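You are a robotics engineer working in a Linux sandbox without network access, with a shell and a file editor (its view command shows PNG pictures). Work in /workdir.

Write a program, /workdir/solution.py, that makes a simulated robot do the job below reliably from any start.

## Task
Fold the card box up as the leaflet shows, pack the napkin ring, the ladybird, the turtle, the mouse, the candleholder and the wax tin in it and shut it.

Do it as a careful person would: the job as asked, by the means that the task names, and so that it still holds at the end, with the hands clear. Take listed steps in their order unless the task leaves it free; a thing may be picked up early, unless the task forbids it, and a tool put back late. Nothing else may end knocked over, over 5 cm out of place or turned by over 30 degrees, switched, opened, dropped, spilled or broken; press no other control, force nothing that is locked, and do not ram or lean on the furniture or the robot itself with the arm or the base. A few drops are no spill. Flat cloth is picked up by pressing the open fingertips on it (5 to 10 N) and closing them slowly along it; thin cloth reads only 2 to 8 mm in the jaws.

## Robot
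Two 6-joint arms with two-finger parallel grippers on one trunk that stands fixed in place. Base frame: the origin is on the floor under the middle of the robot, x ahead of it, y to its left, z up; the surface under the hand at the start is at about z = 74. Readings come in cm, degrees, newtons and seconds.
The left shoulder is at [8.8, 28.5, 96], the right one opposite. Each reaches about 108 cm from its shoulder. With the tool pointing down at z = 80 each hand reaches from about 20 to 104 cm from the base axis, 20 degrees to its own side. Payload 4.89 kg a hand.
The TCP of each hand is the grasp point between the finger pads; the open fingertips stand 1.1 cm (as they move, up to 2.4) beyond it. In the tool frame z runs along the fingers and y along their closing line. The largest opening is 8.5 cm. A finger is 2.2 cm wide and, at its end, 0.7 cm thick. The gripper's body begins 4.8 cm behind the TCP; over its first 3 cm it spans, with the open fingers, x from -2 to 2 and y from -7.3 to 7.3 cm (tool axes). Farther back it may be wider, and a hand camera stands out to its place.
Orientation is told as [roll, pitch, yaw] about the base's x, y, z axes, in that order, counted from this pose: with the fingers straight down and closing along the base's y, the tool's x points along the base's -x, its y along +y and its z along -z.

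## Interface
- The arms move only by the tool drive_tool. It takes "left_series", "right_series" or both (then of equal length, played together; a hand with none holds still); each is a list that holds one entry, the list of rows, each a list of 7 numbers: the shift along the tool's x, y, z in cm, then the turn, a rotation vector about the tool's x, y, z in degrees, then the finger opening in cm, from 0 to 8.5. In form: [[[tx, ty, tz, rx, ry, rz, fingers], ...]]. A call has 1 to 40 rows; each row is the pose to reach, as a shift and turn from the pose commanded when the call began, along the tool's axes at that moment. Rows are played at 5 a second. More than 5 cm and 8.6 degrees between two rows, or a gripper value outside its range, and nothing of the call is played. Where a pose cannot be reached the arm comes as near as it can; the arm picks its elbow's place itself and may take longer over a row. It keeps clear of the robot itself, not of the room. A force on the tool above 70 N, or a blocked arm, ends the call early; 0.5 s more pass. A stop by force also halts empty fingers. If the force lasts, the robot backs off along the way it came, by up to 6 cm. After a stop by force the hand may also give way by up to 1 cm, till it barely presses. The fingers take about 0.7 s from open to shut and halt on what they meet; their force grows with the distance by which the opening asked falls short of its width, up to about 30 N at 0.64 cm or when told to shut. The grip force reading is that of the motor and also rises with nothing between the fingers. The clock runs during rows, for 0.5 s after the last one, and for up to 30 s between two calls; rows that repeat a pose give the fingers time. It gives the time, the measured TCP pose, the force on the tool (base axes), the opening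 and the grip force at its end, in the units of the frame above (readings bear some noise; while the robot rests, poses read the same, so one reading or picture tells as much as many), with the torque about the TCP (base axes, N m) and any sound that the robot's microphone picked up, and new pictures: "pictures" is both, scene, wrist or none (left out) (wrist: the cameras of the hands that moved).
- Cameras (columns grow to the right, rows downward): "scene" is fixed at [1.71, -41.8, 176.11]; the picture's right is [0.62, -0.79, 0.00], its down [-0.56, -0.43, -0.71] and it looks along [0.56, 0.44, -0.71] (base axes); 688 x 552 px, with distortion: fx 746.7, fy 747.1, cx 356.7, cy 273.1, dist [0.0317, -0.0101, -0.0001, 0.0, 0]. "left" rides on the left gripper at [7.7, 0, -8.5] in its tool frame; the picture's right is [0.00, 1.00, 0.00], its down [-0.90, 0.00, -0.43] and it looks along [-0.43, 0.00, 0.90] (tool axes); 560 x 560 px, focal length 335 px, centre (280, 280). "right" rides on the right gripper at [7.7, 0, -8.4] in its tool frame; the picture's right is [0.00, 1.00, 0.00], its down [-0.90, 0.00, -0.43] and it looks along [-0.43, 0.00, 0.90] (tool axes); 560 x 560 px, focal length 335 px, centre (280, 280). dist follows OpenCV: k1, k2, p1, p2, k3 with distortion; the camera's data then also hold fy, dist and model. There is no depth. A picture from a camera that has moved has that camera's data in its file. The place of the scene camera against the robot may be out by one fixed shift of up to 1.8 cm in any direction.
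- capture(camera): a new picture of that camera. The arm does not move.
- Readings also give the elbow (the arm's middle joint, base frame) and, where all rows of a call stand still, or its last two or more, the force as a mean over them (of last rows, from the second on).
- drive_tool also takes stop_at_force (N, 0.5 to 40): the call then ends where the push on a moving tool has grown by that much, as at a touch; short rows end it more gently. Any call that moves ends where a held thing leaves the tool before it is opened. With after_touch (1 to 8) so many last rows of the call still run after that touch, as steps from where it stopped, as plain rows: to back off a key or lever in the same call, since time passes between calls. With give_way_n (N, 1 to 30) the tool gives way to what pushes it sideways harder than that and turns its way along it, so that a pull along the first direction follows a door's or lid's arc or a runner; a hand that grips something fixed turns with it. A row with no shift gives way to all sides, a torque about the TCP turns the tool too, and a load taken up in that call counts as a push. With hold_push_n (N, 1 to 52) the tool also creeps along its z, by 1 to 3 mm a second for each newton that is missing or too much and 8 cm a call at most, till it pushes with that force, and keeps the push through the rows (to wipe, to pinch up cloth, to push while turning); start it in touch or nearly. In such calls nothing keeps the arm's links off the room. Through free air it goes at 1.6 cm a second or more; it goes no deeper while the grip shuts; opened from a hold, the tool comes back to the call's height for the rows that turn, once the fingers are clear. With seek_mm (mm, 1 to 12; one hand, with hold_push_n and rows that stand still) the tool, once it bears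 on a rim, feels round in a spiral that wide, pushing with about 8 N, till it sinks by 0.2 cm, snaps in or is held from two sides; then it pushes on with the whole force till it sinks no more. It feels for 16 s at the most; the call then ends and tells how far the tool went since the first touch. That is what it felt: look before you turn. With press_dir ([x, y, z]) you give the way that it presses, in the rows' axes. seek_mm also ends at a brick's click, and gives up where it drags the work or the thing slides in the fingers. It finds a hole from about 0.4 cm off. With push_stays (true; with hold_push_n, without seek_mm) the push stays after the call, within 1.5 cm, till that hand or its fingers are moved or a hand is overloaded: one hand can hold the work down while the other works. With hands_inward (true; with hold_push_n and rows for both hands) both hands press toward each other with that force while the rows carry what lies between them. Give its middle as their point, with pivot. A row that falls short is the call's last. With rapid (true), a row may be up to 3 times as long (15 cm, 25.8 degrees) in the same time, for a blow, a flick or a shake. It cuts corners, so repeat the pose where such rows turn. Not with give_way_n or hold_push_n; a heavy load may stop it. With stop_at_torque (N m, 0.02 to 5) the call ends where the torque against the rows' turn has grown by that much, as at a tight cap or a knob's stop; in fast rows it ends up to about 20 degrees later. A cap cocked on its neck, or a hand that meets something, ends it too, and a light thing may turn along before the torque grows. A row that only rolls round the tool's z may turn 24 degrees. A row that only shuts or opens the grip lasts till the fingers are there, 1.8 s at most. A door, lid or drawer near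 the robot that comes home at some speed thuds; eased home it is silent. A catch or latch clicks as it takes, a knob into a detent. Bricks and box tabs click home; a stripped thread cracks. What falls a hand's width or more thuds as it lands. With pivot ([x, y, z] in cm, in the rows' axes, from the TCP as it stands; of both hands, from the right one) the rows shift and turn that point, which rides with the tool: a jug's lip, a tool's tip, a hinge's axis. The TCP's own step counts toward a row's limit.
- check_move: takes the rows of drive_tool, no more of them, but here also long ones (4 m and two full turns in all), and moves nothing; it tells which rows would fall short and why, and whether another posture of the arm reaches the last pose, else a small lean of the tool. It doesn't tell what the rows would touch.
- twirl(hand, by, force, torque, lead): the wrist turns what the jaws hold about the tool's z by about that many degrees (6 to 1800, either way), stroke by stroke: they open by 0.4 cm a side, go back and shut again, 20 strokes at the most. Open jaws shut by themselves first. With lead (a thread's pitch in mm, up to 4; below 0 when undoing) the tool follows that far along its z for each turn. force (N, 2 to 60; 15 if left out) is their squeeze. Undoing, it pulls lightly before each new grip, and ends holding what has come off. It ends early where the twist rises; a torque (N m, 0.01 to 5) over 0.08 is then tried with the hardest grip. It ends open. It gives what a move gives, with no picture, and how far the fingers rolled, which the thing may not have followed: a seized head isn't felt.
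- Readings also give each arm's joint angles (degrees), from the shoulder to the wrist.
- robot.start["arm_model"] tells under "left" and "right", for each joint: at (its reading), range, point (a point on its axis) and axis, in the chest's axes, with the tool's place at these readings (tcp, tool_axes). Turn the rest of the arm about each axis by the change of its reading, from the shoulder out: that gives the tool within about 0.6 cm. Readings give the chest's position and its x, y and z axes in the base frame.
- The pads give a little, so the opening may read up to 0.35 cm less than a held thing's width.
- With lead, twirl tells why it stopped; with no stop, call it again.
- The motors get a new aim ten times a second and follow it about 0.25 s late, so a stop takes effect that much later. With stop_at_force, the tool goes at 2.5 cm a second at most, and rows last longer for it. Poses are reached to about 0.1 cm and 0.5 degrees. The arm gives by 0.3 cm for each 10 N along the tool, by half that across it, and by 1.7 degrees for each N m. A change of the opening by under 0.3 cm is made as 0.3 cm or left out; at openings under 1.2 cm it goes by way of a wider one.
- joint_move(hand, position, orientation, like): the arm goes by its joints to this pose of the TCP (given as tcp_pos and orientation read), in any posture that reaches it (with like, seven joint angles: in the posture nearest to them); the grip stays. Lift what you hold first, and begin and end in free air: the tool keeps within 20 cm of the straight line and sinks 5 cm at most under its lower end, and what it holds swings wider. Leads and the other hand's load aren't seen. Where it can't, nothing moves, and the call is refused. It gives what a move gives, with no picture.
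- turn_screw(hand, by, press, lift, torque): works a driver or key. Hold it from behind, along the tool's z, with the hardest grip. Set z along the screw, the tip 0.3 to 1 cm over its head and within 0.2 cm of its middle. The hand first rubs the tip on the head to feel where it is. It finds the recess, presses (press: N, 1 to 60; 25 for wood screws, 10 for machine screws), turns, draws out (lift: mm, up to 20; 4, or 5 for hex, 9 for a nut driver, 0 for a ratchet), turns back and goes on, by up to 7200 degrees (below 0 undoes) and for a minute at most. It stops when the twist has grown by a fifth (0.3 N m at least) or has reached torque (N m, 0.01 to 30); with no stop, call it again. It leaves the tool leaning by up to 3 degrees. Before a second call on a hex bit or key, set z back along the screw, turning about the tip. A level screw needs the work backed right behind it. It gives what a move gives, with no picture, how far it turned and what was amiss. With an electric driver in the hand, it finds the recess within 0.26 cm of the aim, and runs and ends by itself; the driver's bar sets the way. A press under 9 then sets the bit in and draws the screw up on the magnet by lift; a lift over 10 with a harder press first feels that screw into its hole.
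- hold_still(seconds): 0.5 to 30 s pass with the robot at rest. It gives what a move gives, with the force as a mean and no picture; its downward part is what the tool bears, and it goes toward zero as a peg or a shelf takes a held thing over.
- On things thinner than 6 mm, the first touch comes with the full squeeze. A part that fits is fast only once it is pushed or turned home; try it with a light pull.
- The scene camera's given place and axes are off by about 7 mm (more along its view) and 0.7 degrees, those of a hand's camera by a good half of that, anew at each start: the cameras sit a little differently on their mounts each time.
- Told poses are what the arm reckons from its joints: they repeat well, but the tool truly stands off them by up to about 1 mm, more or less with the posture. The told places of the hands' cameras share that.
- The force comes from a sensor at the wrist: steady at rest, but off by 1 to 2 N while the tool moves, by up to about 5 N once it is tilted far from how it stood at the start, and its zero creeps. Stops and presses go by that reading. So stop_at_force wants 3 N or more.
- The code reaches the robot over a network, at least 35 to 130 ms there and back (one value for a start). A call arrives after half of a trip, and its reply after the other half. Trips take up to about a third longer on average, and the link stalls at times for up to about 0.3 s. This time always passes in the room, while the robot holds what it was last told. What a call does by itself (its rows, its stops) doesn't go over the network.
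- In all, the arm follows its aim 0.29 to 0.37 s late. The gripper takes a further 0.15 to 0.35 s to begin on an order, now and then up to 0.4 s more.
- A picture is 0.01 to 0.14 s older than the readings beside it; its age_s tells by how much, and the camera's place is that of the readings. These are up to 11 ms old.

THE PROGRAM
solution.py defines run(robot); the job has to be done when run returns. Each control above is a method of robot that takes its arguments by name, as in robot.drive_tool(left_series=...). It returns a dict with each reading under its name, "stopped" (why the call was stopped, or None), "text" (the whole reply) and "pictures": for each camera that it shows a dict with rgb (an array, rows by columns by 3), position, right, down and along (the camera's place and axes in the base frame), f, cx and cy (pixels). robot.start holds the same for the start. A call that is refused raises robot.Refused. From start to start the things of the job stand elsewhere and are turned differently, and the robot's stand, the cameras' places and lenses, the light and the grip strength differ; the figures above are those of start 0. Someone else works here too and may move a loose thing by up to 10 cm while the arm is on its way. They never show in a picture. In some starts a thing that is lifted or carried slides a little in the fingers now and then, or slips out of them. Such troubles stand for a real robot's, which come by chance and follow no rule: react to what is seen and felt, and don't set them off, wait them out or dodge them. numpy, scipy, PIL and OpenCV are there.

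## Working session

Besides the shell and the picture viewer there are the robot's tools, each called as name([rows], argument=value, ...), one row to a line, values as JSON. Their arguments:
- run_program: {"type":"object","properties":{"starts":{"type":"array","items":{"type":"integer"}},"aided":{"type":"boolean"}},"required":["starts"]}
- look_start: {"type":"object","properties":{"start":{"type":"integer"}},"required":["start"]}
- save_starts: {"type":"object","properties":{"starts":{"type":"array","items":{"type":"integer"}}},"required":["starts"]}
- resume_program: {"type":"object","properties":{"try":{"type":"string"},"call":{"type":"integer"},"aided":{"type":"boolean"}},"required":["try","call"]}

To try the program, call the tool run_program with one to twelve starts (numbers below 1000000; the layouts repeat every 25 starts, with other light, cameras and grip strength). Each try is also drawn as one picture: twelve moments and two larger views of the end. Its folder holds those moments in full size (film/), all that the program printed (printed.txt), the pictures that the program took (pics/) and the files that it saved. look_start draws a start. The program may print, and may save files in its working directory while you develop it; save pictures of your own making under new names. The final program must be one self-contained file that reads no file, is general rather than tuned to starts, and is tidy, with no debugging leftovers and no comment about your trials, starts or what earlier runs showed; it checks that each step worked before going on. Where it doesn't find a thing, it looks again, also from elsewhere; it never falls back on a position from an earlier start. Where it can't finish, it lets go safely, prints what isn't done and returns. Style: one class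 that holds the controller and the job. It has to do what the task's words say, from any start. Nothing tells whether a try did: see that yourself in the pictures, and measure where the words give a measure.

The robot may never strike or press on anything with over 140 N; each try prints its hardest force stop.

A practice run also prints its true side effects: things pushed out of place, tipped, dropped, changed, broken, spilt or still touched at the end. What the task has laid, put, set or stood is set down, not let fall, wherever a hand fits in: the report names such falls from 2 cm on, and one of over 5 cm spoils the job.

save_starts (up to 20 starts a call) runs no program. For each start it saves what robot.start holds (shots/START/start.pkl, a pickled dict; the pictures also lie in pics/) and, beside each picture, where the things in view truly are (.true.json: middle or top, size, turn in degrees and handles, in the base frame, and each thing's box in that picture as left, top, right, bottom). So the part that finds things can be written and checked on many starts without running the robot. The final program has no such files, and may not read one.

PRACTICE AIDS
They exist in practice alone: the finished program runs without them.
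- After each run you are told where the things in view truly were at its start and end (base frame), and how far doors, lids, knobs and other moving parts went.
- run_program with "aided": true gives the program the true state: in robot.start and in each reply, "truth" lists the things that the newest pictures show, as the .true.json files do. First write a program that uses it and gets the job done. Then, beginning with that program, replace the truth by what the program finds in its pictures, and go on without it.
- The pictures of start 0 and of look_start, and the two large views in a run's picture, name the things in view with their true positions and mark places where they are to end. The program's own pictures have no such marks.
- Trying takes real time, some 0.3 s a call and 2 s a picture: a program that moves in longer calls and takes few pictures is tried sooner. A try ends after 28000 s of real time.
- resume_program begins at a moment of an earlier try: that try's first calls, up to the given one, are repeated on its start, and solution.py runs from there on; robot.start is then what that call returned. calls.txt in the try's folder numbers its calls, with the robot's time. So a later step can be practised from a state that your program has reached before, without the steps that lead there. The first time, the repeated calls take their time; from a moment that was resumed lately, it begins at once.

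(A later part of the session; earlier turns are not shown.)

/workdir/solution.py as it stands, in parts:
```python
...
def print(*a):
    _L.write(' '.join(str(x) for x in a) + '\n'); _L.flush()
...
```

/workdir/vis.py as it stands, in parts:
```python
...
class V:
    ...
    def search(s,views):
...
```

run_program(starts=[88,89,90,91,92,93], aided=true)

```text
start 88: the program ran to its end; ended at 1100 s after 506 calls; force stops 0; side effects: spoon mouse was dropped, not set down; wax tin was dropped, not set down; mouse was let fall 5 cm into its place; wax tin was let fall 7 cm into its place; picture: runs/060_start88/film.png
truly, at the start (base frame, cm): card box middle [79.5, 12.1, 74.1], turned 6.0 degrees; napkin ring middle [82.4, -25.4, 75.0], turned 179.0 degrees; card box inside top [79.5, 12.3, 74.3], turned 6.0 degrees; ladybird middle [70.7, -15.5, 74.9], turned 25.0 degrees; turtle middle [86.5, -18.6, 74.9], turned 11.0 degrees; mouse middle [100.5, -25.3, 75.0], turned -162.0 degrees; candleholder middle [87.4, -12.7, 75.0], turned -96.0 degrees; wax tin middle [94.9, -16.5, 74.9], turned -22.0 degrees; card box left back ear middle [66.8, 21.8, 74.1], turned to 0.0 degrees (shut 90.0, open 0.0); card box left side middle [68.0, 10.8, 74.1], turned to 0.0 degrees (shut 90.0, open 0.0); card box left lid wing middle [66.6, 32.7, 74.1], turned to 0.0 degrees (shut 90.0, open 0.0); card box back wall middle [78.3, 23.1, 74.1], turned to -0.0 degrees (shut 90.0, open 0.0); tray middle [74.0, -39.5, 75.2], turned -90.0 degrees; card box left front ear middle [69.3, -0.4, 74.1], turned to -0.0 degrees (shut 90.0, open 0.0); card box lid middle [77.1, 33.6, 74.1], turned to 0.0 degrees (shut 90.0, open 0.0); card box front wall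 middle [80.8, 1.1, 74.1], turned to -0.0 degrees (shut 90.0, open 0.0)
truly, at the end (base frame, cm): tray middle [74.0, -39.5, 75.2], turned -90.0 degrees; card box wall top middle [69.1, 1.5, 79.0], turned to 84.8 degrees (shut 90.0, open 0.0); card box front wall middle [69.1, 1.2, 76.6], turned to 89.4 degrees (shut 90.0, open 0.0); card box back wall middle [69.1, 18.6, 76.6], turned to 87.4 degrees (shut 90.0, open 0.0); card box inner wall middle [69.1, 1.9, 76.7], turned to 94.3 degrees (shut 90.0, open 0.0)
truly, parts that move: card box left back ear turns from 90 (shut) to 0 (open) degrees: 0 at the start, -71.6 to 158.1 on the way, 89.4 at the end; card box left side turns from 90 (shut) to 0 (open) degrees: 0 at the start, 0 to 158.7 on the way, 89.9 at the end; card box left lid wing turns from 90 (shut) to 0 (open) degrees: 0 at the start, 0 to 158.7 on the way, 92 at the end; card box back wall turns from 90 (shut) to 0 (open) degrees: -0 at the start, -0.2 to 90.5 on the way, 87.4 at the end; card box left front ear turns from 90 (shut) to 0 (open) degrees: -0 at the start, -71.7 to 156.9 on the way, 89.6 at the end; card box lid turns from 90 (shut) to 0 (open) degrees: 0 at the start, -0.5 to 92.7 on the way, 92.7 at the end; card box front wall turns from 90 (shut) to 0 (open) degrees: -0 at the start, -0.1 to 90.6 on the way, 89.4 at the end; card box right back ear turns from 90 (shut) to 0 (open) degrees: 0 at the start, -66.7 to 149.7 on the way, 89.4 at the end

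start 89: the program ran to its end; ended at 882 s after 465 calls; force stops 0; side effects: none; picture: runs/060_start89/film.png
truly, at the start (base frame, cm): card box middle [79.3, 12.4, 74.1], turned -6.0 degrees; napkin ring middle [81.1, -16.4, 75.0], turned 125.0 degrees; card box inside top [79.3, 12.6, 74.3], turned -6.0 degrees; ladybird middle [78.0, -25.3, 74.9], turned -106.0 degrees; turtle middle [87.9, -33.6, 74.9], turned 176.0 degrees; mouse middle [99.0, -27.5, 75.0], turned -169.0 degrees; candleholder middle [66.6, -10.0, 75.0], turned 33.0 degrees; wax tin middle [88.4, -13.3, 74.9], turned 110.0 degrees; card box left side middle [67.8, 13.6, 74.1], turned to 0.0 degrees (shut 90.0, open 0.0); card box left back ear middle [69.0, 24.6, 74.1], turned to 0.0 degrees (shut 90.0, open 0.0); card box left front ear middle [66.6, 2.5, 74.1], turned to -0.0 degrees (shut 90.0, open 0.0); tray middle [74.0, -39.5, 75.2], turned -90.0 degrees; card box left lid wing middle [71.2, 35.3, 74.1], turned to 0.0 degrees (shut 90.0, open 0.0); card box back wall middle [80.5, 23.4, 74.1], turned to -0.0 degrees (shut 90.0, open 0.0); card box front wall middle [78.1, 1.4, 74.1], turned to -0.0 degrees (shut 90.0, open 0.0); card box wall top middle [77.8, -1.3, 74.1], turned to -0.0 degrees (shut 90.0, open 0.0)
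truly, at the end (base frame, cm): card box middle [68.9, 9.8, 74.1], turned 0.0 degrees; napkin ring middle [74.7, 7.1, 75.3], turned 114.0 degrees; card box inside top [68.9, 10.0, 74.3], turned 0.0 degrees; ladybird middle [70.2, 1.2, 80.1], turned -95.0 degrees; turtle middle [87.9, -33.6, 74.9], turned 176.0 degrees; mouse middle [99.0, -27.5, 75.0], turned -169.0 degrees; candleholder middle [66.6, -10.0, 75.0], turned 33.0 degrees; wax tin middle [88.4, -13.3, 74.9], turned 110.0 degrees; card box lid flap middle [68.8, 38.1, 84.6], turned to 57.5 degrees (shut 90.0, open 0.0); tray middle [74.0, -39.5, 75.2], turned -90.0 degrees; card box left lid wing middle [60.2, 29.9, 81.1], turned to 92.9 degrees (shut 90.0, open 0.0); card box lid middle [68.8, 30.4, 79.3], turned to 2.3 degrees (shut 90.0, open 0.0); card box right lid wing middle [77.5, 30.0, 81.1], turned to 90.0 degrees (shut 90.0, open 0.0); card box wall top middle [69.0, 1.5, 79.0], turned to 84.0 degrees (shut 90.0, open 0.0); card box back wall middle [68.9, 20.7, 75.1], turned to 21.9 degrees (shut 90.0, open 0.0); card box left front ear middle [62.7, 1.5, 76.6], turned to 89.6 degrees (shut 90.0, open 0.0)
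truly, parts that move: card box left side turns from 90 (shut) to 0 (open) degrees: 0 at the start, 0 to 158.6 on the way, 89.9 at the end; card box left back ear turns from 90 (shut) to 0 (open) degrees: 0 at the start, -71.2 to 158.2 on the way, 89.7 at the end; card box left front ear turns from 90 (shut) to 0 (open) degrees: -0 at the start, -71.2 to 155.7 on the way, 89.6 at the end; card box left lid wing turns from 90 (shut) to 0 (open) degrees: 0 at the start, -0.1 to 160.2 on the way, 92.9 at the end; card box back wall turns from 90 (shut) to 0 (open) degrees: -0 at the start, -0.2 to 21.9 on the way, 21.9 at the end; card box front wall turns from 90 (shut) to 0 (open) degrees: -0 at the start, -0.2 to 90.5 on the way, 89.4 at the end; card box wall top turns from 90 (shut) to 0 (open) degrees: -0 at the start, -0.2 to 98.3 on the way, 84 at the end; card box lid turns from 90 (shut) to 0 (open) degrees: 0 at the start, -0.3 to 15.6 on the way, 2.3 at the end

start 90: the program ran to its end; ended at 1045 s after 502 calls; force stops 0; side effects: candleholder was let fall 5 cm into its place; picture: runs/060_start90/film.png
truly, at the start (base frame, cm): card box middle [79.8, 25.3, 74.1], turned 13.0 degrees; napkin ring middle [66.6, -11.0, 75.0], turned 62.0 degrees; card box inside top [79.7, 25.5, 74.3], turned 13.0 degrees; ladybird middle [90.8, -7.4, 74.9], turned -25.0 degrees; turtle middle [95.8, 4.9, 74.9], turned -114.0 degrees; mouse middle [81.8, -3.4, 75.0], turned -53.0 degrees; candleholder middle [85.4, -18.9, 75.0], turned -145.0 degrees; wax tin middle [70.5, -1.3, 74.9], turned -67.0 degrees; tray middle [74.0, -24.5, 75.2], turned -90.0 degrees; card box left back ear middle [66.1, 33.5, 74.1], turned to 0.0 degrees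 (shut 90.0, open 0.0); card box left lid wing middle [64.6, 44.4, 74.1], turned to 0.0 degrees (shut 90.0, open 0.0); card box left side middle [68.5, 22.8, 74.1], turned to 0.0 degrees (shut 90.0, open 0.0); card box back wall middle [77.3, 36.1, 74.1], turned to -0.0 degrees (shut 90.0, open 0.0); card box lid middle [75.0, 46.4, 74.1], turned to 0.0 degrees (shut 90.0, open 0.0); card box left front ear middle [71.0, 11.8, 74.1], turned to -0.0 degrees (shut 90.0, open 0.0); card box lid flap middle [72.8, 56.3, 74.1], turned to 0.0 degrees (shut 90.0, open 0.0)
truly, at the end (base frame, cm): tray middle [74.0, -24.5, 75.2], turned -90.0 degrees; card box back wall middle [68.9, 24.6, 76.6], turned to 87.3 degrees (shut 90.0, open 0.0)
truly, parts that move: card box left back ear turns from 90 (shut) to 0 (open) degrees: 0 at the start, -73 to 161.6 on the way, 89.4 at the end; card box left lid wing turns from 90 (shut) to 0 (open) degrees: 0 at the start, -0.1 to 159.8 on the way, 92.1 at the end; card box left side turns from 90 (shut) to 0 (open) degrees: 0 at the start, 0 to 159.2 on the way, 89.9 at the end; card box back wall turns from 90 (shut) to 0 (open) degrees: -0 at the start, -0.2 to 90.6 on the way, 87.3 at the end; card box lid turns from 90 (shut) to 0 (open) degrees: 0 at the start, -0.2 to 92.7 on the way, 92.7 at the end; card box left front ear turns from 90 (shut) to 0 (open) degrees: -0 at the start, -73.1 to 155.5 on the way, 89.6 at the end; card box lid flap turns from 90 (shut) to 0 (open) degrees: 0 at the start, -0.1 to 104.3 on the way, 86.9 at the end; card box front wall turns from 90 (shut) to 0 (open) degrees: -0 at the start, -0.1 to 90.5 on the way, 89.4 at the end

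start 91: the program ran to its end; ended at 1179 s after 568 calls; force stops 0; side effects: spoon mouse was dropped, not set down; mouse was let fall 6 cm into its place; picture: runs/060_start91/film.png
truly, at the start (base frame, cm): card box middle [84.4, 24.1, 74.1], turned 34.0 degrees; napkin ring middle [96.8, -8.6, 75.0], turned -41.0 degrees; card box inside top [84.3, 24.2, 74.3], turned 34.0 degrees; ladybird middle [74.3, -11.5, 74.9], turned -47.0 degrees; turtle middle [67.4, 9.4, 74.9], turned -96.0 degrees; mouse middle [85.4, -8.7, 75.0], turned 37.0 degrees; candleholder middle [75.2, 6.0, 75.0], turned 134.0 degrees; wax tin middle [74.5, -4.0, 74.9], turned 163.0 degrees; tray middle [74.0, -24.5, 75.2], turned -90.0 degrees; card box left back ear middle [68.6, 26.9, 74.1], turned to 0.0 degrees (shut 90.0, open 0.0); card box left lid wing middle [63.4, 36.5, 74.1], turned to 0.0 degrees (shut 90.0, open 0.0); card box left side middle [74.7, 17.7, 74.1], turned to 0.0 degrees (shut 90.0, open 0.0); card box back wall middle [78.2, 33.3, 74.1], turned to -0.0 degrees (shut 90.0, open 0.0); card box lid middle [72.4, 42.1, 74.1], turned to 0.0 degrees (shut 90.0, open 0.0); card box lid flap middle [66.8, 50.5, 74.1], turned to 0.0 degrees (shut 90.0, open 0.0); card box left front ear middle [81.0, 8.3, 74.1], turned to -0.0 degrees (shut 90.0, open 0.0)
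truly, at the end (base frame, cm): tray middle [74.0, -24.5, 75.2], turned -90.0 degrees; card box back wall middle [69.2, 20.6, 76.6], turned to 87.3 degrees (shut 90.0, open 0.0)
truly, parts that move: card box left back ear turns from 90 (shut) to 0 (open) degrees: 0 at the start, -71.8 to 162.5 on the way, 89.4 at the end; card box left lid wing turns from 90 (shut) to 0 (open) degrees: 0 at the start, 0 to 157.3 on the way, 90.8 at the end; card box left side turns from 90 (shut) to 0 (open) degrees: 0 at the start, -0.1 to 158.8 on the way, 89.8 at the end; card box back wall turns from 90 (shut) to 0 (open) degrees: -0 at the start, -0.2 to 90.6 on the way, 87.3 at the end; card box lid turns from 90 (shut) to 0 (open) degrees: 0 at the start, -0.6 to 92.5 on the way, 92.5 at the end; card box lid flap turns from 90 (shut) to 0 (open) degrees: 0 at the start, 0 to 104.4 on the way, 87 at the end; card box left front ear turns from 90 (shut) to 0 (open) degrees: -0 at the start, -71.9 to 156 on the way, 89.6 at the end; card box front wall turns from 90 (shut) to 0 (open) degrees: -0 at the start, -0.1 to 90.5 on the way, 89.4 at the end

start 92: the program ran to its end; ended at 1165 s after 559 calls; force stops 0; side effects: wax tin was dropped, not set down; wax tin was let fall 7 cm into its place; picture: runs/060_start92/film.png
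truly, at the start (base frame, cm): card box middle [78.7, 22.1, 74.1], turned 28.0 degrees; napkin ring middle [99.8, -23.6, 75.0], turned 30.0 degrees; card box inside top [78.7, 22.3, 74.3], turned 28.0 degrees; ladybird middle [82.9, -13.4, 74.9], turned 2.0 degrees; turtle middle [89.9, -1.2, 74.9], turned -100.0 degrees; mouse middle [70.2, -10.1, 75.0], turned 176.0 degrees; candleholder middle [96.9, -5.8, 75.0], turned 157.0 degrees; wax tin middle [81.0, -6.9, 74.9], turned -130.0 degrees; card box left back ear middle [63.4, 26.6, 74.1], turned to 0.0 degrees (shut 90.0, open 0.0); card box left lid wing middle [59.2, 36.7, 74.1], turned to 0.0 degrees (shut 90.0, open 0.0); card box left side middle [68.5, 16.8, 74.1], turned to 0.0 degrees (shut 90.0, open 0.0); card box back wall middle [73.6, 32.0, 74.1], turned to -0.0 degrees (shut 90.0, open 0.0); card box lid middle [68.7, 41.3, 74.1], turned to -0.0 degrees (shut 90.0, open 0.0); tray middle [79.0, -29.5, 75.2], turned -90.0 degrees; card box lid flap middle [64.1, 50.3, 74.1], turned to 0.0 degrees (shut 90.0, open 0.0); card box left front ear middle [73.7, 6.8, 74.1], turned to -0.0 degrees (shut 90.0, open 0.0)
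truly, at the end (base frame, cm): tray middle [79.0, -29.5, 75.2], turned -90.0 degrees; card box wall top middle [73.6, 1.6, 79.0], turned to 82.2 degrees (shut 90.0, open 0.0)
truly, parts that move: card box left back ear turns from 90 (shut) to 0 (open) degrees: 0 at the start, -73 to 156.1 on the way, 89.4 at the end; card box left lid wing turns from 90 (shut) to 0 (open) degrees: 0 at the start, 0 to 159.3 on the way, 91.8 at the end; card box left side turns from 90 (shut) to 0 (open) degrees: 0 at the start, 0 to 159.2 on the way, 90.1 at the end; card box back wall turns from 90 (shut) to 0 (open) degrees: -0 at the start, -0.2 to 90.5 on the way, 87.3 at the end; card box lid turns from 90 (shut) to 0 (open) degrees: -0 at the start, -0.3 to 92.6 on the way, 92.6 at the end; card box lid flap turns from 90 (shut) to 0 (open) degrees: 0 at the start, 0 to 102.1 on the way, 87 at the end; card box left front ear turns from 90 (shut) to 0 (open) degrees: -0 at the start, -73 to 157.4 on the way, 89.6 at the end; card box right side turns from 90 (shut) to 0 (open) degrees: 0 at the start, 0 to 156.8 on the way, 90.3 at the end

start 93: the program ran to its end; ended at 1084 s after 506 calls; force stops 0; side effects: napkin ring was let fall 5 cm into its place; picture: runs/060_start93/film.png
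truly, at the start (base frame, cm): card box middle [78.0, 4.9, 74.1], turned -18.0 degrees; napkin ring middle [69.8, -18.3, 75.0], turned 31.0 degrees; card box inside top [78.0, 5.0, 74.3], turned -18.0 degrees; ladybird middle [71.9, -29.7, 74.9], turned 35.0 degrees; turtle middle [96.4, -3.9, 74.9], turned 64.0 degrees; mouse middle [94.5, -14.2, 75.0], turned -95.0 degrees; candleholder middle [79.4, -23.4, 75.0], turned 140.0 degrees; wax tin middle [87.4, -28.1, 74.9], turned 126.0 degrees; card box left side middle [67.0, 8.4, 74.1], turned to 0.0 degrees (shut 90.0, open 0.0); card box left front ear middle [63.6, -2.3, 74.1], turned to -0.0 degrees (shut 90.0, open 0.0); card box left back ear middle [70.3, 18.9, 74.1], turned to 0.0 degrees (shut 90.0, open 0.0); card box front wall middle [74.6, -5.7, 74.1], turned to -0.0 degrees (shut 90.0, open 0.0); tray middle [79.0, -39.5, 75.2], turned -90.0 degrees; card box back wall middle [81.3, 15.4, 74.1], turned to -0.0 degrees (shut 90.0, open 0.0); card box wall top middle [73.8, -8.3, 74.1], turned to -0.0 degrees (shut 90.0, open 0.0); card box left lid wing middle [74.6, 29.0, 74.1], turned to 0.0 degrees (shut 90.0, open 0.0)
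truly, at the end (base frame, cm): tray middle [79.0, -39.5, 75.2], turned -90.0 degrees; card box wall top middle [73.8, 1.8, 79.0], turned to 84.5 degrees (shut 90.0, open 0.0)
truly, parts that move: card box left side turns from 90 (shut) to 0 (open) degrees: 0 at the start, 0 to 158.9 on the way, 89.9 at the end; card box left front ear turns from 90 (shut) to 0 (open) degrees: -0 at the start, -72.3 to 155.8 on the way, 89.6 at the end; card box left back ear turns from 90 (shut) to 0 (open) degrees: 0 at the start, -72.3 to 154.2 on the way, 89.4 at the end; card box front wall turns from 90 (shut) to 0 (open) degrees: -0 at the start, -0.1 to 90.5 on the way, 89.4 at the end; card box back wall turns from 90 (shut) to 0 (open) degrees: -0 at the start, -0.2 to 90.5 on the way, 87.3 at the end; card box wall top turns from 90 (shut) to 0 (open) degrees: -0 at the start, -0.1 to 98.3 on the way, 84.5 at the end; card box left lid wing turns from 90 (shut) to 0 (open) degrees: 0 at the start, -0.2 to 159.7 on the way, 92 at the end; card box lid turns from 90 (shut) to 0 (open) degrees: 0 at the start, -0.5 to 92.6 on the way, 92.6 at the end
```

```bash
cd /workdir; for n in 88 89 90; do echo == $n; sed -n '/pack the napkin/,$p' runs/060_start$n/log.txt | cut -c1-190; done
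```

```text
== 88
#287 t630 pack the napkin ring
   #291 t639 find napkin ring 0.93 [ 82.4 -25.6   0. ] err [-0.  -0.2] 1 z75.0 tilt 0
   #294 t647 picked napkin ring right sq [ 82.4  -25.6   76.58   0.    -0.    -0.     0.  ] w 4.23
   #298 t664 release [ 5.69 -2.74  0.33] [ 0.1  0.2 -0.2] w 4.23 F [0.6, 0.3, 0.9]
   #303 t671 fit [69.15  9.98 -0.02]   err [ 0.05  0.08 -0.02] | 
   #303 t671 find napkin ring 0.90 [74.75  7.18  0.  ] err [-0.05 -0.12] 1 z75.3 tilt 0
#303 t671 pack the ladybird
   #307 t678 find ladybird 0.94 [ 70.5 -15.6  24. ] err [-0.2 -0.1] -1 z74.9 tilt 0
   #310 t686 picked ladybird right sq [ 70.5  -15.6   76.69  24.    -0.    -0.     0.  ] w 2.97
   #314 t704 release [-4.49  4.26  0.27] [89.9 -0.3  0. ] w 2.97 F [0.2, -0.1, 0.9]
   #319 t713 fit [69.11  9.96 -0.  ]   err [ 0.01  0.06 -0.  ] | 
   #319 t713 find ladybird 0.92 [64.71 14.16 81.  ] err [ 0.11 -0.34] -10 z75.2 tilt 0
#319 t713 pack the turtle
   #323 t720 find turtle 0.91 [ 86.35 -18.65  12.  ] err [-0.15 -0.05] 1 z74.9 tilt 0
   #326 t727 picked turtle right sq [ 86.35 -18.65  76.66  12.    -0.    -0.     0.  ] w 3.29
   #330 t745 release [0.9  3.56 0.32] [90.   0.1  0.1] w 3.29 F [0.5, -0.5, 1.4]
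   #335 t754 fit [69.11  9.92 -0.02]   err [ 0.01  0.02 -0.02] | 
   #335 t754 find turtle 0.94 [70.01 13.52 90.  ] err [ 0.01 -0.28] 1 z75.2 tilt 0
#335 t754 pack the mouse
   #339 t762 find mouse 0.77 [100.8 -25.   18. ] err [0.3 0.3] 0 z75.0 tilt 0
   #342 t770 picked mouse right any [100.48 -25.1   76.81  18.   -14.27  -4.64   0.  ] w 2.69
   #345 t779 release [ 22.66 -35.77   0.08] [ 18.07 -14.13  -4.41] w 2.69 F [1.4, -0.6, 0.7]
   #350 t785 find mouse 0.81 [ 91.4 -26.   18. ] err [0.2 0.2] 0 z75.0 tilt 0
   #353 t793 picked mouse right sq [ 91.4  -26.    76.68  18.    -0.    -0.     0.  ] w 2.69
   DROP mouse [ 1.04 -5.35] 7.042147439005262
Trying to pack the mouse: test drop.
   #358 t810 release [ 1.04 -5.35  7.04] [85.66  0.    0.  ] w 0.0 F [0.2, -0.3, -0.1]
   #374 t830 fit [69.02  9.95 -0.07]   err [-0.08  0.05 -0.07] | BW=23
   #374 t830 survey [69.02  9.95 -0.07] edge 58.5 n(75,7) l(65,14) t(70,14) c(88,-13) w(95,-16) m(70,3)
   #378 t840 fit [69.1   9.91 -0.07]   err [ 0.    0.01 -0.07] | 
   #378 t840 find mouse 0.44 [ 70.6    2.81 135.  ] err [ 0.5  -1.79] 58 z76.8 tilt 50
   #378 t840 find mouse 0.44 [ 70.6    2.81 135.  ] err [ 0.5  -1.79] 58 z76.8 tilt 50
   #381 t844 fit [69.1   9.9  -0.03]   err [ 0.    0.   -0.03] | 
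   #381 t844 find mouse 0.43 [ 70.6   2.8 135. ] err [ 0.5 -1.8] 58 z76.8 tilt 50
   #381 t844 find mouse 0.43 [ 70.6   2.8 135. ] err [ 0.5 -1.8] 58 z76.8 tilt 50
#381 t844 pack the candleholder
   #385 t851 find candleholder 0.96 [ 87.5  -12.75  54.  ] err [ 0.1  -0.05] -30 z75.0 tilt 0
   #388 t859 picked candleholder right sq [ 87.5  -12.75  76.64  -6.    -0.     0.     0.  ] w 3.6
   #391 t874 release [5.49 3.36 0.33] [ 0.2 -0.1 -0.3] w 3.6 F [0.2, 0.0, 0.8]
   #396 t881 fit [69.11  9.93 -0.03]   err [ 0.01  0.03 -0.03] | 
   #396 t881 find mouse 0.65 [  61.28    2.65 -168.21] err [-8.82 -1.95] -65 z76.8 tilt 50
   #396 t881 find candleholder 0.95 [74.61 13.33  0.  ] err [0.11 0.03] -90 z75.3 tilt 0
#396 t881 pack the wax tin
   #400 t888 find wax tin 0.97 [ 95.  -16.5   0. ] err [0.1 0. ] 22 z74.9 tilt 0
Trying to pack the wax tin: the wax tin is not properly in the fingers.
   #417 t914 fit [69.01  9.95 -0.12]   err [-0.09  0.05 -0.12] | 
   #417 t914 survey [69.01  9.95 -0.12] edge 58.5 n(75,7) l(65,14) t(70,14) m(61,3) c(75,13) w(89,-16)
   #421 t923 find wax tin 0.97 [ 89.25 -16.1    0.  ] err [0.05 0.  ] 21 z74.9 tilt 0
   #424 t931 picked wax tin right sq [ 89.25 -16.1   76.53   0.    -0.    -0.     0.  ] w 4.38
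   DROP wax tin [-2.03 -3.75] 7.053996834056477
Trying to pack the wax tin: test drop.
   #428 t945 release [-2.03 -3.75  7.05] [-0.11  0.    0.  ] w 0.0 F [0.5, -0.3, 0.3]
   #444 t964 fit [69.02  9.96 -0.09]   err [-0.08  0.06 -0.09] | 
   #444 t964 survey [69.02  9.96 -0.09] edge 58.5 n(75,7) l(65,14) t(70,14) m(61,3) c(75,13) w(67,7)
   #448 t973 fit [69.14  9.92 -0.05]   err [ 0.04  0.02 -0.05] | 
   #448 t973 find mouse 0.45 [69.94  4.32 42.  ] err [-0.36 -0.18] 13 z75.3 tilt 0
   #448 t973 find wax tin 0.89 [66.64  6.42  0.  ] err [0.04 0.02] 24 z75.2 tilt 0
   #448 t973 find wax tin 0.89 [66.64  6.42  0.  ] err [0.04 0.02] 24 z75.2 tilt 0
   #451 t978 find wax tin 0.85 [66.74  6.22  0.  ] err [ 0.14 -0.18] 24 z75.2 tilt 0
   #454 t986 picked wax tin right sq [ 66.74   6.22  76.83 -60.     0.    -0.     0.  ] w 4.38
   #457 t998 release [-5.43 -2.64  0.03] [-0.3 -0.1 -0.1] w 4.38 F [0.2, -0.2, 1.0]
   #462 t1005 fit [69.12  9.93 -0.05]   err [ 0.02  0.03 -0.05] | 
   #462 t1005 find mouse 0.56 [69.92  4.43 39.  ] err [-0.38 -0.07] 10 z75.3 tilt 0
   #462 t1005 find wax tin 0.92 [63.52  7.33  0.  ] err [0.02 0.03] -36 z75.2 tilt 0
   #462 t1005 find wax tin 0.92 [63.52  7.33  0.  ] err [0.02 0.03] -36 z75.2 tilt 0
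#462 t1005 check the contents
   #465 t1009 fit [69.11  9.92 -0.  ]   err [ 0.01  0.02 -0.  ] | 
   #465 t1009 find mouse 0.57 [70.01  4.52 42.  ] err [-0.29  0.02] 13 z75.3 tilt 0
   #465 t1009 find wax tin 0.92 [63.51  7.32  0.  ] err [0.01 0.02] -36 z75.2 tilt 0
#465 t1009 shut the lid
   #471 t1022 fit [69.07  9.99  0.04]   err [-0.03  0.09  0.04] | 
   #497 t1084 fit [69.19  9.95  0.13]   err [0.09 0.15 0.13] | lid=93 LF=87
The box is packed and shut.
#506 t1100 real 749 err [0.09 0.15 0.13] | BW=87 LBE=89
== 89
#292 t606 pack the napkin ring
   #296 t614 find napkin ring 0.92 [ 81.  -16.5   0. ] err [-0.1 -0.1] 55 z75.0 tilt 0
Trying to pack the napkin ring: the napkin ring is not properly in the fingers.
   #313 t638 fit [68.96  9.76  0.15]   err [ 0.06 -0.04  0.15] | BW=22 lid=2 LF=58
   #313 t638 survey [68.96  9.76  0.15] edge 58.5 c(67,-10) l(78,-25) n(74,-16) t(88,-34) w(88,-13) m(99,-27)
   #317 t648 find napkin ring 0.92 [ 74.6  -16.15   0.  ] err [-0.1  -0.05] 55 z75.0 tilt 0
   #320 t655 picked napkin ring right sq [ 74.6  -16.15  76.6    0.    -0.    -0.     0.  ] w 4.16
   STOP 321 stopped in row 9 (right hand): the held thing left the tool; the commanded pose is now the measured one
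Trying to pack the napkin ring: stopped in row 9 (right hand): the held thing left the tool; the commanded pose is now the measured one.
   #322 t659 release [  5.57 -19.46   1.83] [-0.  -0.1  0.3] w 0.0 F [1.0, 0.2, 1.0]
   #338 t677 fit [68.98  9.75  0.24]   err [ 0.08 -0.05  0.24] | FW=89
   #338 t677 survey [68.98  9.75  0.24] edge 58.5 c(67,-10) l(78,-25) t(88,-34) w(88,-14) n(75,-12) m(99,-28)
   #342 t687 find napkin ring 0.91 [ 74.75 -11.3    0.  ] err [-0.15 -0.1 ] 51 z75.0 tilt 0
   #345 t694 picked napkin ring right sq [ 74.75 -11.3   76.6   15.    -0.    -0.     0.  ] w 3.96
   #348 t707 release [ 5.61 -2.72  0.35] [ 0.3 -0.  -0. ] w 3.96 F [0.2, -0.2, 1.4]
   #353 t713 fit [68.97  9.85  0.18]   err [0.07 0.05 0.18] | 
   #353 t713 find napkin ring 0.93 [74.57  7.05  0.  ] err [-0.13 -0.05] 66 z75.3 tilt 0
#353 t713 pack the ladybird
   #357 t720 find ladybird 0.94 [ 78.15 -25.05  75.  ] err [0.15 0.25] 1 z74.9 tilt 0
   #360 t728 picked ladybird right sq [ 78.15 -25.05  76.71  75.    -0.    -0.     0.  ] w 2.96
   DROP ladybird [ 1.23 -8.19] 7.038031358524933
Trying to pack the ladybird: test drop.
   #364 t741 release [ 1.23 -8.19  7.04] [85.35  0.    0.  ] w 0.0 F [-0.7, 0.7, 0.1]
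   #380 t759 fit [68.95  9.74  0.21]   err [ 0.05 -0.06  0.21] | 
   #380 t759 survey [68.95  9.74  0.21] edge 58.5 n(75,7) c(67,-10) t(88,-34) w(88,-14) l(72,-2) m(99,-27)
   #384 t770 find ladybird 0.00 [ 70.15  -3.1  150.  ] err [-0.05 -4.3 ] 65 z80.1 tilt 7
Trying to pack the ladybird: the ladybird is not where it was.
   #399 t786 fit [68.99  9.75  0.25]   err [ 0.09 -0.05  0.25] | 
   #399 t786 survey [68.99  9.75  0.25] edge 58.5 n(75,7) c(67,-10) t(88,-34) w(88,-14) l(72,-2) m(99,-28)
   #403 t797 find ladybird 0.00 [ 70.15  -2.45 153.  ] err [-0.05 -3.65] 68 z80.1 tilt 7
Trying to pack the ladybird: the ladybird is not where it was.
   #418 t813 fit [68.98  9.71  0.24]   err [ 0.08 -0.09  0.24] | 
   #418 t813 survey [68.98  9.71  0.24] edge 58.5 n(75,7) c(67,-10) t(88,-34) w(88,-14) l(72,-1) m(99,-27)
Trying to pack the ladybird: the ladybird can't be taken.
   #433 t830 fit [68.95  9.74  0.24]   err [ 0.05 -0.06  0.24] | 
   #433 t830 survey [68.95  9.74  0.24] edge 58.5 n(75,7) c(67,-10) t(88,-34) w(88,-14) l(72,-2) m(99,-27)
   #437 t840 find ladybird 0.00 [ 69.85  -2.8  153.  ] err [-0.35 -4.  ] 68 z80.1 tilt 7
Trying to pack the ladybird: the ladybird is not where it was.
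   #452 t857 fit [68.97  9.74  0.18]   err [ 0.07 -0.06  0.18] | 
   #452 t857 survey [68.97  9.74  0.18] edge 58.5 n(75,7) c(67,-10) t(88,-34) w(88,-13) l(72,-2) m(99,-27)
   #456 t867 find ladybird 0.00 [ 70.55  -2.9  153.  ] err [ 0.35 -4.1 ] 68 z80.1 tilt 7
Trying to pack the ladybird: the ladybird is not where it was.
Not done: pack the ladybird; pack the turtle; pack the mouse; pack the candleholder; pack the wax tin; check the contents; shut the lid.
#465 t882 real 642 err [ 0.07 -0.06  0.18] | 
== 90
#292 t606 pack the napkin ring
   #296 t614 find napkin ring 0.94 [ 66.6 -11.    0. ] err [0. 0.] -62 z75.0 tilt 0
   #299 t622 picked napkin ring right sq [ 66.6  -11.    76.61  15.    -0.    -0.     0.  ] w 4.19
   #302 t636 release [ 5.55 -2.61  0.24] [ 0.3  0.1 -0.1] w 4.19 F [0.5, 0.0, 0.6]
   #307 t642 fit [69.04 16.03 -0.12]   err [ 0.14  0.13 -0.12] | 
   #307 t642 find napkin ring 0.95 [74.54 13.53  0.  ] err [-0.06  0.13] -47 z75.3 tilt 0
#307 t642 pack the ladybird
   #311 t650 find ladybird 0.96 [ 90.75  -7.35 156.  ] err [-0.05  0.05] 1 z74.9 tilt 0
   #314 t658 picked ladybird right any [ 90.69  -7.32  76.76 -24.    -2.74   1.22   0.  ] w 2.96
   #317 t665 release [ 17.59 -27.01   0.02] [-24.    -2.97   1.43] w 2.96 F [1.0, -1.0, -0.2]
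   #322 t672 find ladybird 0.96 [ 86.4 -10.9 153. ] err [-0.1  0.1] -2 z74.9 tilt 0
   #325 t679 picked ladybird right sq [ 86.4  -10.9   76.72 -27.    -0.     0.     0.  ] w 3.01
   #329 t698 release [-4.43  4.4   0.31] [-90.2  -0.   -0.1] w 2.96 F [0.6, -0.7, 0.8]
   #334 t707 fit [69.03 15.99 -0.07]   err [ 0.13  0.09 -0.07] | 
   #334 t707 find ladybird 0.95 [64.73 20.59 90.  ] err [0.13 0.29] -2 z75.2 tilt 0
#334 t707 pack the turtle
   #338 t716 find turtle 0.91 [96.   5.3 63. ] err [0.2 0.4] -3 z74.9 tilt 0
   #341 t724 picked turtle right any [  95.66    4.64   76.73 -117.    -16.34  -32.08    0.  ] w 3.28
   #344 t734 release [ 17.77 -26.35  -0.03] [-117.07  -16.26  -32.01] w 3.28 F [-0.1, 0.0, -0.4]
   #349 t741 find turtle 0.92 [ 86.3 -11.2  63. ] err [-0.   0.2] -3 z74.9 tilt 0
   #352 t749 picked turtle right sq [  86.3   -11.2    76.69 -117.     -0.     -0.      0.  ] w 3.28
   #356 t766 release [0.98 3.62 0.28] [-90.2  -0.   -0. ] w 3.28 F [0.8, -0.1, 0.7]
   #361 t775 fit [69.03 15.98 -0.06]   err [ 0.13  0.08 -0.06] | 
   #361 t775 find turtle 0.93 [70.13 19.78 90.  ] err [0.03 0.38] -2 z75.2 tilt 0
#361 t775 pack the mouse
   #365 t781 find mouse 0.84 [ 81.6  -3.4 132. ] err [-0.2 -0. ] 5 z75.0 tilt 0
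   #368 t789 picked mouse right sq [ 81.6   -3.4   76.71 -48.    -0.     0.     0.  ] w 2.69
   DROP mouse [ 2.97 -7.54] 7.044406984647935
Trying to pack the mouse: test drop.
   #372 t800 release [ 2.97 -7.54  7.04] [-79.16   0.     0.  ] w 0.0 F [0.6, -1.0, -0.1]
   #388 t818 fit [69.05 15.92  0.02]   err [0.15 0.02 0.02] | lid=2
   #388 t818 survey [69.05 15.92  0.02] edge 58.5 n(75,13) l(65,21) t(70,20) c(86,-19) w(63,1) m(72,13)
   #392 t828 fit [69.03 16.01 -0.07]   err [ 0.13  0.11 -0.07] | 
   #392 t828 find mouse 0.75 [ 71.83  11.11 105.  ] err [-0.07 -0.89] 24 z75.5 tilt 174
   #392 t828 find mouse 0.75 [ 71.83  11.11 105.  ] err [-0.07 -0.89] 24 z75.5 tilt 174
   #395 t833 find mouse 0.84 [71.93 12.21 78.  ] err [0.03 0.21] -3 z75.5 tilt 174
   #398 t836 find mouse 0.74 [72.03 11.91 84.  ] err [ 0.13 -0.09] 3 z75.5 tilt 174
   #401 t844 picked mouse right any [72.03 11.91 76.93 54.   -0.   -0.    0.  ] w 2.75
   #404 t854 release [-0.42 -3.37  0.02] [89.9  0.1 -0.1] w 2.75 F [-0.1, 0.1, 0.3]
   #409 t863 fit [69.03 16.   -0.05]   err [ 0.13  0.1  -0.05] | 
   #409 t863 find mouse 0.84 [68.83 12.2  99.  ] err [ 0.03 -0.3 ] 0 z75.1 tilt 169
   #409 t863 find mouse 0.84 [68.83 12.2  99.  ] err [ 0.03 -0.3 ] 0 z75.1 tilt 169
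#409 t863 pack the candleholder
   #413 t870 find candleholder 0.95 [ 85.6 -18.8   3. ] err [0.2 0.1] -32 z75.0 tilt 0
   #416 t878 picked candleholder right sq [ 85.6  -18.8   76.67   3.    -0.    -0.     0.  ] w 3.6
   DROP candleholder [ 8.21 -5.91] 7.054759426353371
Trying to pack the candleholder: test drop.
   #420 t891 release [ 8.21 -5.91  7.05] [ 0.69 -1.13 -1.01] w 0.0 F [0.2, -0.4, 0.1]
   #436 t909 fit [69.05 15.89 -0.14]   err [ 0.15 -0.01 -0.14] | 
   #436 t909 survey [69.05 15.89 -0.14] edge 58.5 n(75,14) l(65,21) t(70,20) m(69,12) w(63,1) c(76,10)
   #440 t918 fit [69.07 15.96 -0.2 ]   err [ 0.17  0.06 -0.2 ] | 
   #440 t918 find mouse 0.84 [68.87 12.26 99.  ] err [ 0.07 -0.24] 0 z75.1 tilt 169
   #440 t918 find candleholder 0.80 [76.27  9.96 18.  ] err [ 0.57 -0.24] 33 z76.1 tilt 90
   #440 t918 find candleholder 0.80 [76.27  9.96 18.  ] err [ 0.57 -0.24] 33 z76.1 tilt 90
   #443 t921 fit [69.06 15.95 -0.21]   err [ 0.16  0.05 -0.21] | 
   #443 t921 find mouse 0.83 [68.86 12.25 99.  ] err [ 0.06 -0.25] 0 z75.1 tilt 169
   #443 t921 find candleholder 0.77 [76.26 10.05 18.  ] err [ 0.56 -0.15] 33 z76.1 tilt 90
   #443 t921 find candleholder 0.77 [76.26 10.05 18.  ] err [ 0.56 -0.15] 33 z76.1 tilt 90
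#443 t921 pack the wax tin
   #447 t927 find wax tin 0.96 [63.25  0.75  0.  ] err [0.15 0.05] 72 z74.9 tilt 0
   #450 t935 picked wax tin right sq [63.25  0.75 76.56 15.   -0.   -0.    0.  ] w 4.35
   #453 t947 release [-5.33 -2.7   0.35] [ 0.1 -0.   0.1] w 4.35 F [0.3, -1.1, -0.1]
   #458 t953 fit [69.05 15.95 -0.23]   err [ 0.15  0.05 -0.23] | 
   #458 t953 find mouse 0.83 [68.85 12.25 99.  ] err [ 0.05 -0.25] 0 z75.1 tilt 169
   #458 t953 find candleholder 0.81 [76.25  9.95 12.  ] err [ 0.55 -0.25] 36 z76.1 tilt 90
   #458 t953 find wax tin 0.93 [63.65 13.35  0.  ] err [0.15 0.05] 87 z75.2 tilt 0
#458 t953 check the contents
   #461 t957 fit [69.02 15.94 -0.25]   err [ 0.12  0.04 -0.25] | 
   #461 t957 find mouse 0.83 [68.82 12.24 99.  ] err [ 0.02 -0.26] 0 z75.1 tilt 169
   #461 t957 find candleholder 0.80 [76.22  9.94 12.  ] err [ 0.52 -0.26] 36 z76.1 tilt 90
#461 t957 shut the lid
   #467 t970 fit [69.06 15.96 -0.1 ]   err [ 0.16  0.06 -0.1 ] | 
   #493 t1030 fit [69.18 15.89 -0.05]   err [ 0.18  0.09 -0.05] | LBE=89 LLW=92 lid=93 LF=87
The box is packed and shut.
#502 t1045 real 750 err [ 0.18  0.09 -0.05] | BW=87 RBE=89
```

```bash
cd /workdir && grep -H -A3 -E "STOP.*left the tool" runs/0{4,5,6}*/log.txt | grep -E "Trying|release" | grep -B1 -A1 -E "pack|Trying" | cut -c1-200 | head -60
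```

```text
runs/043_start3/log.txt-Trying to pack the candleholder: stopped in row 9 (right hand): the held thing left the tool; the commanded pose is now the measured one.
runs/049_start29/log.txt-Trying to pack the mouse: stopped in row 9 (right hand): the held thing left the tool; the commanded pose is now the measured one.
runs/050_start26/log.txt-Trying to roll the front wall over: the front wall does not stay up (0 tabs heard).
runs/050_start32/log.txt-Trying to pack the ladybird: stopped in row 11 (right hand): the held thing left the tool; the commanded pose is now the measured one.
runs/050_start36/log.txt-Trying to pack the mouse: stopped in row 9 (right hand): the held thing left the tool; the commanded pose is now the measured one.
runs/050_start38/log.txt-Trying to pack the ladybird: stopped in row 15 (right hand): the held thing left the tool; the commanded pose is now the measured one.
runs/050_start38/log.txt-Trying to pack the mouse: stopped in row 6 (right hand): the held thing left the tool; the commanded pose is now the measured one.
runs/050_start40/log.txt-Trying to pack the candleholder: stopped in row 5 (right hand): the held thing left the tool; the commanded pose is now the measured one.
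runs/053_start32/log.txt-Trying to pack the ladybird: stopped in row 11 (right hand): the held thing left the tool; the commanded pose is now the measured one.
runs/053_start32/log.txt-   #325 t660 release [ -4.6  -17.6    1.58] [-63.5    0.04   0.13] w 0.0 F [-0.6, 0.0, 0.9]
runs/053_start32/log.txt-Trying to pack the ladybird: stopped in row 9 (right hand): the held thing left the tool; the commanded pose is now the measured one.
runs/053_start32/log.txt-   #351 t700 release [ -4.2  -12.53   6.16] [-70.6   -0.01   0.32] w 0.0 F [0.3, -0.1, 0.8]
runs/055_start48/log.txt-Trying to pack the wax tin: stopped in row 20 (right hand): the held thing left the tool; the commanded pose is now the measured one.
runs/055_start48/log.txt-   #412 t875 release [  1.69 -16.24   2.8 ] [-0.1 -0.  -0.1] w 0.0 F [1.2, -0.3, 0.2]
runs/055_start50/log.txt-Trying to pack the mouse: stopped in row 22 (right hand): the held thing left the tool; the commanded pose is now the measured one.
runs/055_start50/log.txt-   #403 t819 release [ 11.32 -19.65   1.81] [45.7  -0.07 -0.21] w 0.0 F [-0.1, -0.1, 0.5]
runs/055_start66/log.txt-Trying to roll the front wall over: the flap slipped off the fingers.
runs/056_start78/log.txt-Trying to pack the turtle: stopped in row 4 (right hand): the held thing left the tool; the commanded pose is now the measured one.
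runs/056_start78/log.txt-   #346 t739 release [  6.15 -12.14   7.14] [75.4   0.17 -0.15] w 0.0 F [0.1, -0.2, 0.5]
runs/056_start87/log.txt-Trying to shut the lid: the box does not look as expected.
runs/060_start89/log.txt-Trying to pack the napkin ring: stopped in row 9 (right hand): the held thing left the tool; the commanded pose is now the measured one.
runs/060_start89/log.txt-   #322 t659 release [  5.57 -19.46   1.83] [-0.  -0.1  0.3] w 0.0 F [1.0, 0.2, 1.0]
runs/060_start92/log.txt-Trying to pack the napkin ring: stopped in row 11 (right hand): the held thing left the tool; the commanded pose is now the measured one.
runs/060_start92/log.txt-   #326 t683 release [ 17.87 -34.01   1.92] [  0.11 -12.4   -0.12] w 0.0 F [-0.1, 0.2, -0.3]
```

```bash
cd /workdir && for n in 91 92 93; do echo == $n; sed -n '/pack the napkin/,$p' runs/060_start$n/log.txt | grep -E -A9 "DROP" | grep -vE " fit " | cut -c1-150; done
```

```text
== 91
   DROP turtle [ 0.89 -4.65] 7.039454496179388
Trying to pack the turtle: test drop.
   #415 t874 release [ 0.89 -4.65  7.04] [88.25  0.    0.  ] w 0.0 F [-1.6, -0.4, 0.1]
   #431 t893 survey [69.06 11.86 -0.11] edge 58.5 n(75,9) l(64,16) c(66,-6) w(74,-4) t(70,7) m(85,-9)
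   #435 t903 find turtle 0.93 [70.1   7.37 87.  ] err [-0.1   0.17] 2 z75.2 tilt 0
   #435 t903 find turtle 0.93 [70.1   7.37 87.  ] err [-0.1   0.17] 2 z75.2 tilt 0
   #438 t908 find turtle 0.95 [70.1   7.57 84.  ] err [-0.1   0.37] -1 z75.2 tilt 0
   #441 t915 picked turtle right sq [70.1   7.57 76.99 84.   -0.   -0.    0.  ] w 3.28
--
   DROP mouse [-0.4 -3.4] 7.049183532048332
Trying to pack the mouse: test drop.
   #460 t961 release [-0.4  -3.4   7.05] [89.98  0.    0.  ] w 0.0 F [-1.3, -0.4, -0.6]
   #476 t980 survey [69.05 11.86 -0.05] edge 58.5 n(75,9) l(64,16) t(70,15) c(66,-6) w(74,-4) m(69,9)
   #480 t989 find turtle 0.94 [70.01 15.37 90.  ] err [0.01 0.27] -1 z75.2 tilt 0
   #480 t989 find mouse 0.54 [ 68.41   9.37 108.  ] err [-0.19  0.67] 19 z75.3 tilt 0
   #480 t989 find mouse 0.54 [ 68.41   9.37 108.  ] err [-0.19  0.67] 19 z75.3 tilt 0
   #483 t994 find mouse 0.58 [ 68.41   9.37 108.  ] err [-0.19  0.67] 19 z75.3 tilt 0
== 92
   DROP ladybird [-2.47  2.42] 4.933970895539801
Trying to pack the ladybird: test drop.
   #369 t773 release [-2.47  2.42  4.93] [83.84  0.    0.  ] w 0.0 F [-0.7, -0.4, -1.2]
   #385 t792 survey [73.58 10.   -0.1 ] edge 63.0 n(79,7) c(97,-6) t(90,-1) w(81,-7) l(71,12) m(70,-10)
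   #389 t802 find napkin ring 0.95 [79.19  7.44  0.  ] err [-0.11  0.14] -38 z75.3 tilt 0
   #389 t802 find ladybird 0.94 [71.19 12.34 84.  ] err [-0.01 -0.26] 0 z75.2 tilt 0
   #389 t802 find ladybird 0.94 [71.19 12.34 84.  ] err [-0.01 -0.26] 0 z75.2 tilt 0
   #392 t807 find ladybird 0.95 [71.19 12.44 84.  ] err [-0.01 -0.16] 0 z75.2 tilt 0
--
   DROP wax tin [-3.97 -3.34] 7.050109907663256
Trying to pack the wax tin: test drop.
   #481 t1017 release [-3.97 -3.34  7.05] [0.47 0.   0.  ] w 0.0 F [-0.3, 0.9, -1.4]
   #497 t1035 survey [73.57  9.97 -0.16] edge 63.0 n(79,7) l(69,14) t(75,14) m(73,8) c(79,14) w(70,7)
   #501 t1044 find napkin ring 0.95 [79.2  7.4  0. ] err [-0.1  0.1] -38 z75.3 tilt 0
   #501 t1044 find ladybird 0.93 [69.  14.3 93. ] err [ 0.  -0.3] 3 z75.2 tilt 0
   #501 t1044 find mouse 0.49 [ 72.9   7.6 102. ] err [-0.2  0.7] 13 z75.3 tilt 0
   #501 t1044 find wax tin 0.88 [69.5  6.8  0. ] err [ 0. -0.] -34 z75.2 tilt 0
== 93
   DROP napkin ring [ 5.26 -3.61] 7.043594580320502
Trying to pack the napkin ring: test drop.
   #302 t641 release [ 5.26 -3.61  7.04] [-0.02  0.    0.  ] w 0.0 F [0.9, -1.0, -1.0]
   #318 t660 survey [73.65  9.94 -0.02] edge 63.0 c(80,-24) l(72,-30) t(96,-4) w(88,-28) n(79,6) m(94,-14)
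   #322 t670 find napkin ring 0.92 [78.71  6.6   0.  ] err [-0.19  0.1 ] -33 z75.3 tilt 0
   #322 t670 find napkin ring 0.92 [78.71  6.6   0.  ] err [-0.19  0.1 ] -33 z75.3 tilt 0
   #325 t674 find napkin ring 0.80 [78.81  6.7   0.  ] err [-0.09  0.2 ] -33 z75.3 tilt 0
   #328 t683 picked napkin ring right sq [ 78.81   6.7   76.9  -30.    -0.     0.     0.  ] w 4.0
--
   DROP wax tin [-0.38 -8.8 ] 7.058858859625445
Trying to pack the wax tin: test drop.
   #431 t936 release [-0.38 -8.8   7.06] [0.05 0.   0.  ] w 0.0 F [1.9, -1.0, -0.9]
   #447 t956 survey [73.77 10.19  0.33] edge 63.0 n(79,7) l(69,15) t(75,14) m(73,7) c(79,14) w(74,-14)
   #451 t964 find wax tin 0.97 [ 73.4 -14.    0. ] err [-0.   0.1] 55 z74.9 tilt 0
   #454 t972 picked wax tin right sq [ 73.4  -14.    76.55   0.    -0.    -0.     0.  ] w 4.36
   #457 t985 release [-5.42 -2.77  0.37] [ 0.4  0.  -0.1] w 4.36 F [1.0, -0.8, -0.6]
   #462 t992 find napkin ring 0.93 [79.16  7.44  0.  ] err [-0.14  0.04] -64 z75.3 tilt 0
```

```bash
cd /workdir && ./mk && awk 'length > 120 {print FILENAME": "FNR": "length}' solution.py; python3 -m pyflakes solution.py 2>&1 | head; python3 - <<'E'
import re
s=open('solution.py').read()
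for n in re.findall(r'def (\w+)',s)+re.findall(r'^([A-Z_]+) =',s,re.M):
    if len(re.findall(r'\b'+n+r'\b',s))<2: print('unused',n)
print([l for l in s.splitlines() if re.search(r'open\(|truth|pickle|print\(',l)])
E
cp -r src src_061
```

```text
1399 solution.py
python3.13: No module named pyflakes
unused __init__
unused run
['                print(f"Trying to {what}: {trouble}.")', '            print(f"Taking the hands away: {trouble}.")', '        print("Not done: " + "; ".join(step[0] for step in steps) + "." if steps else "The box is packed and shut.")']
```

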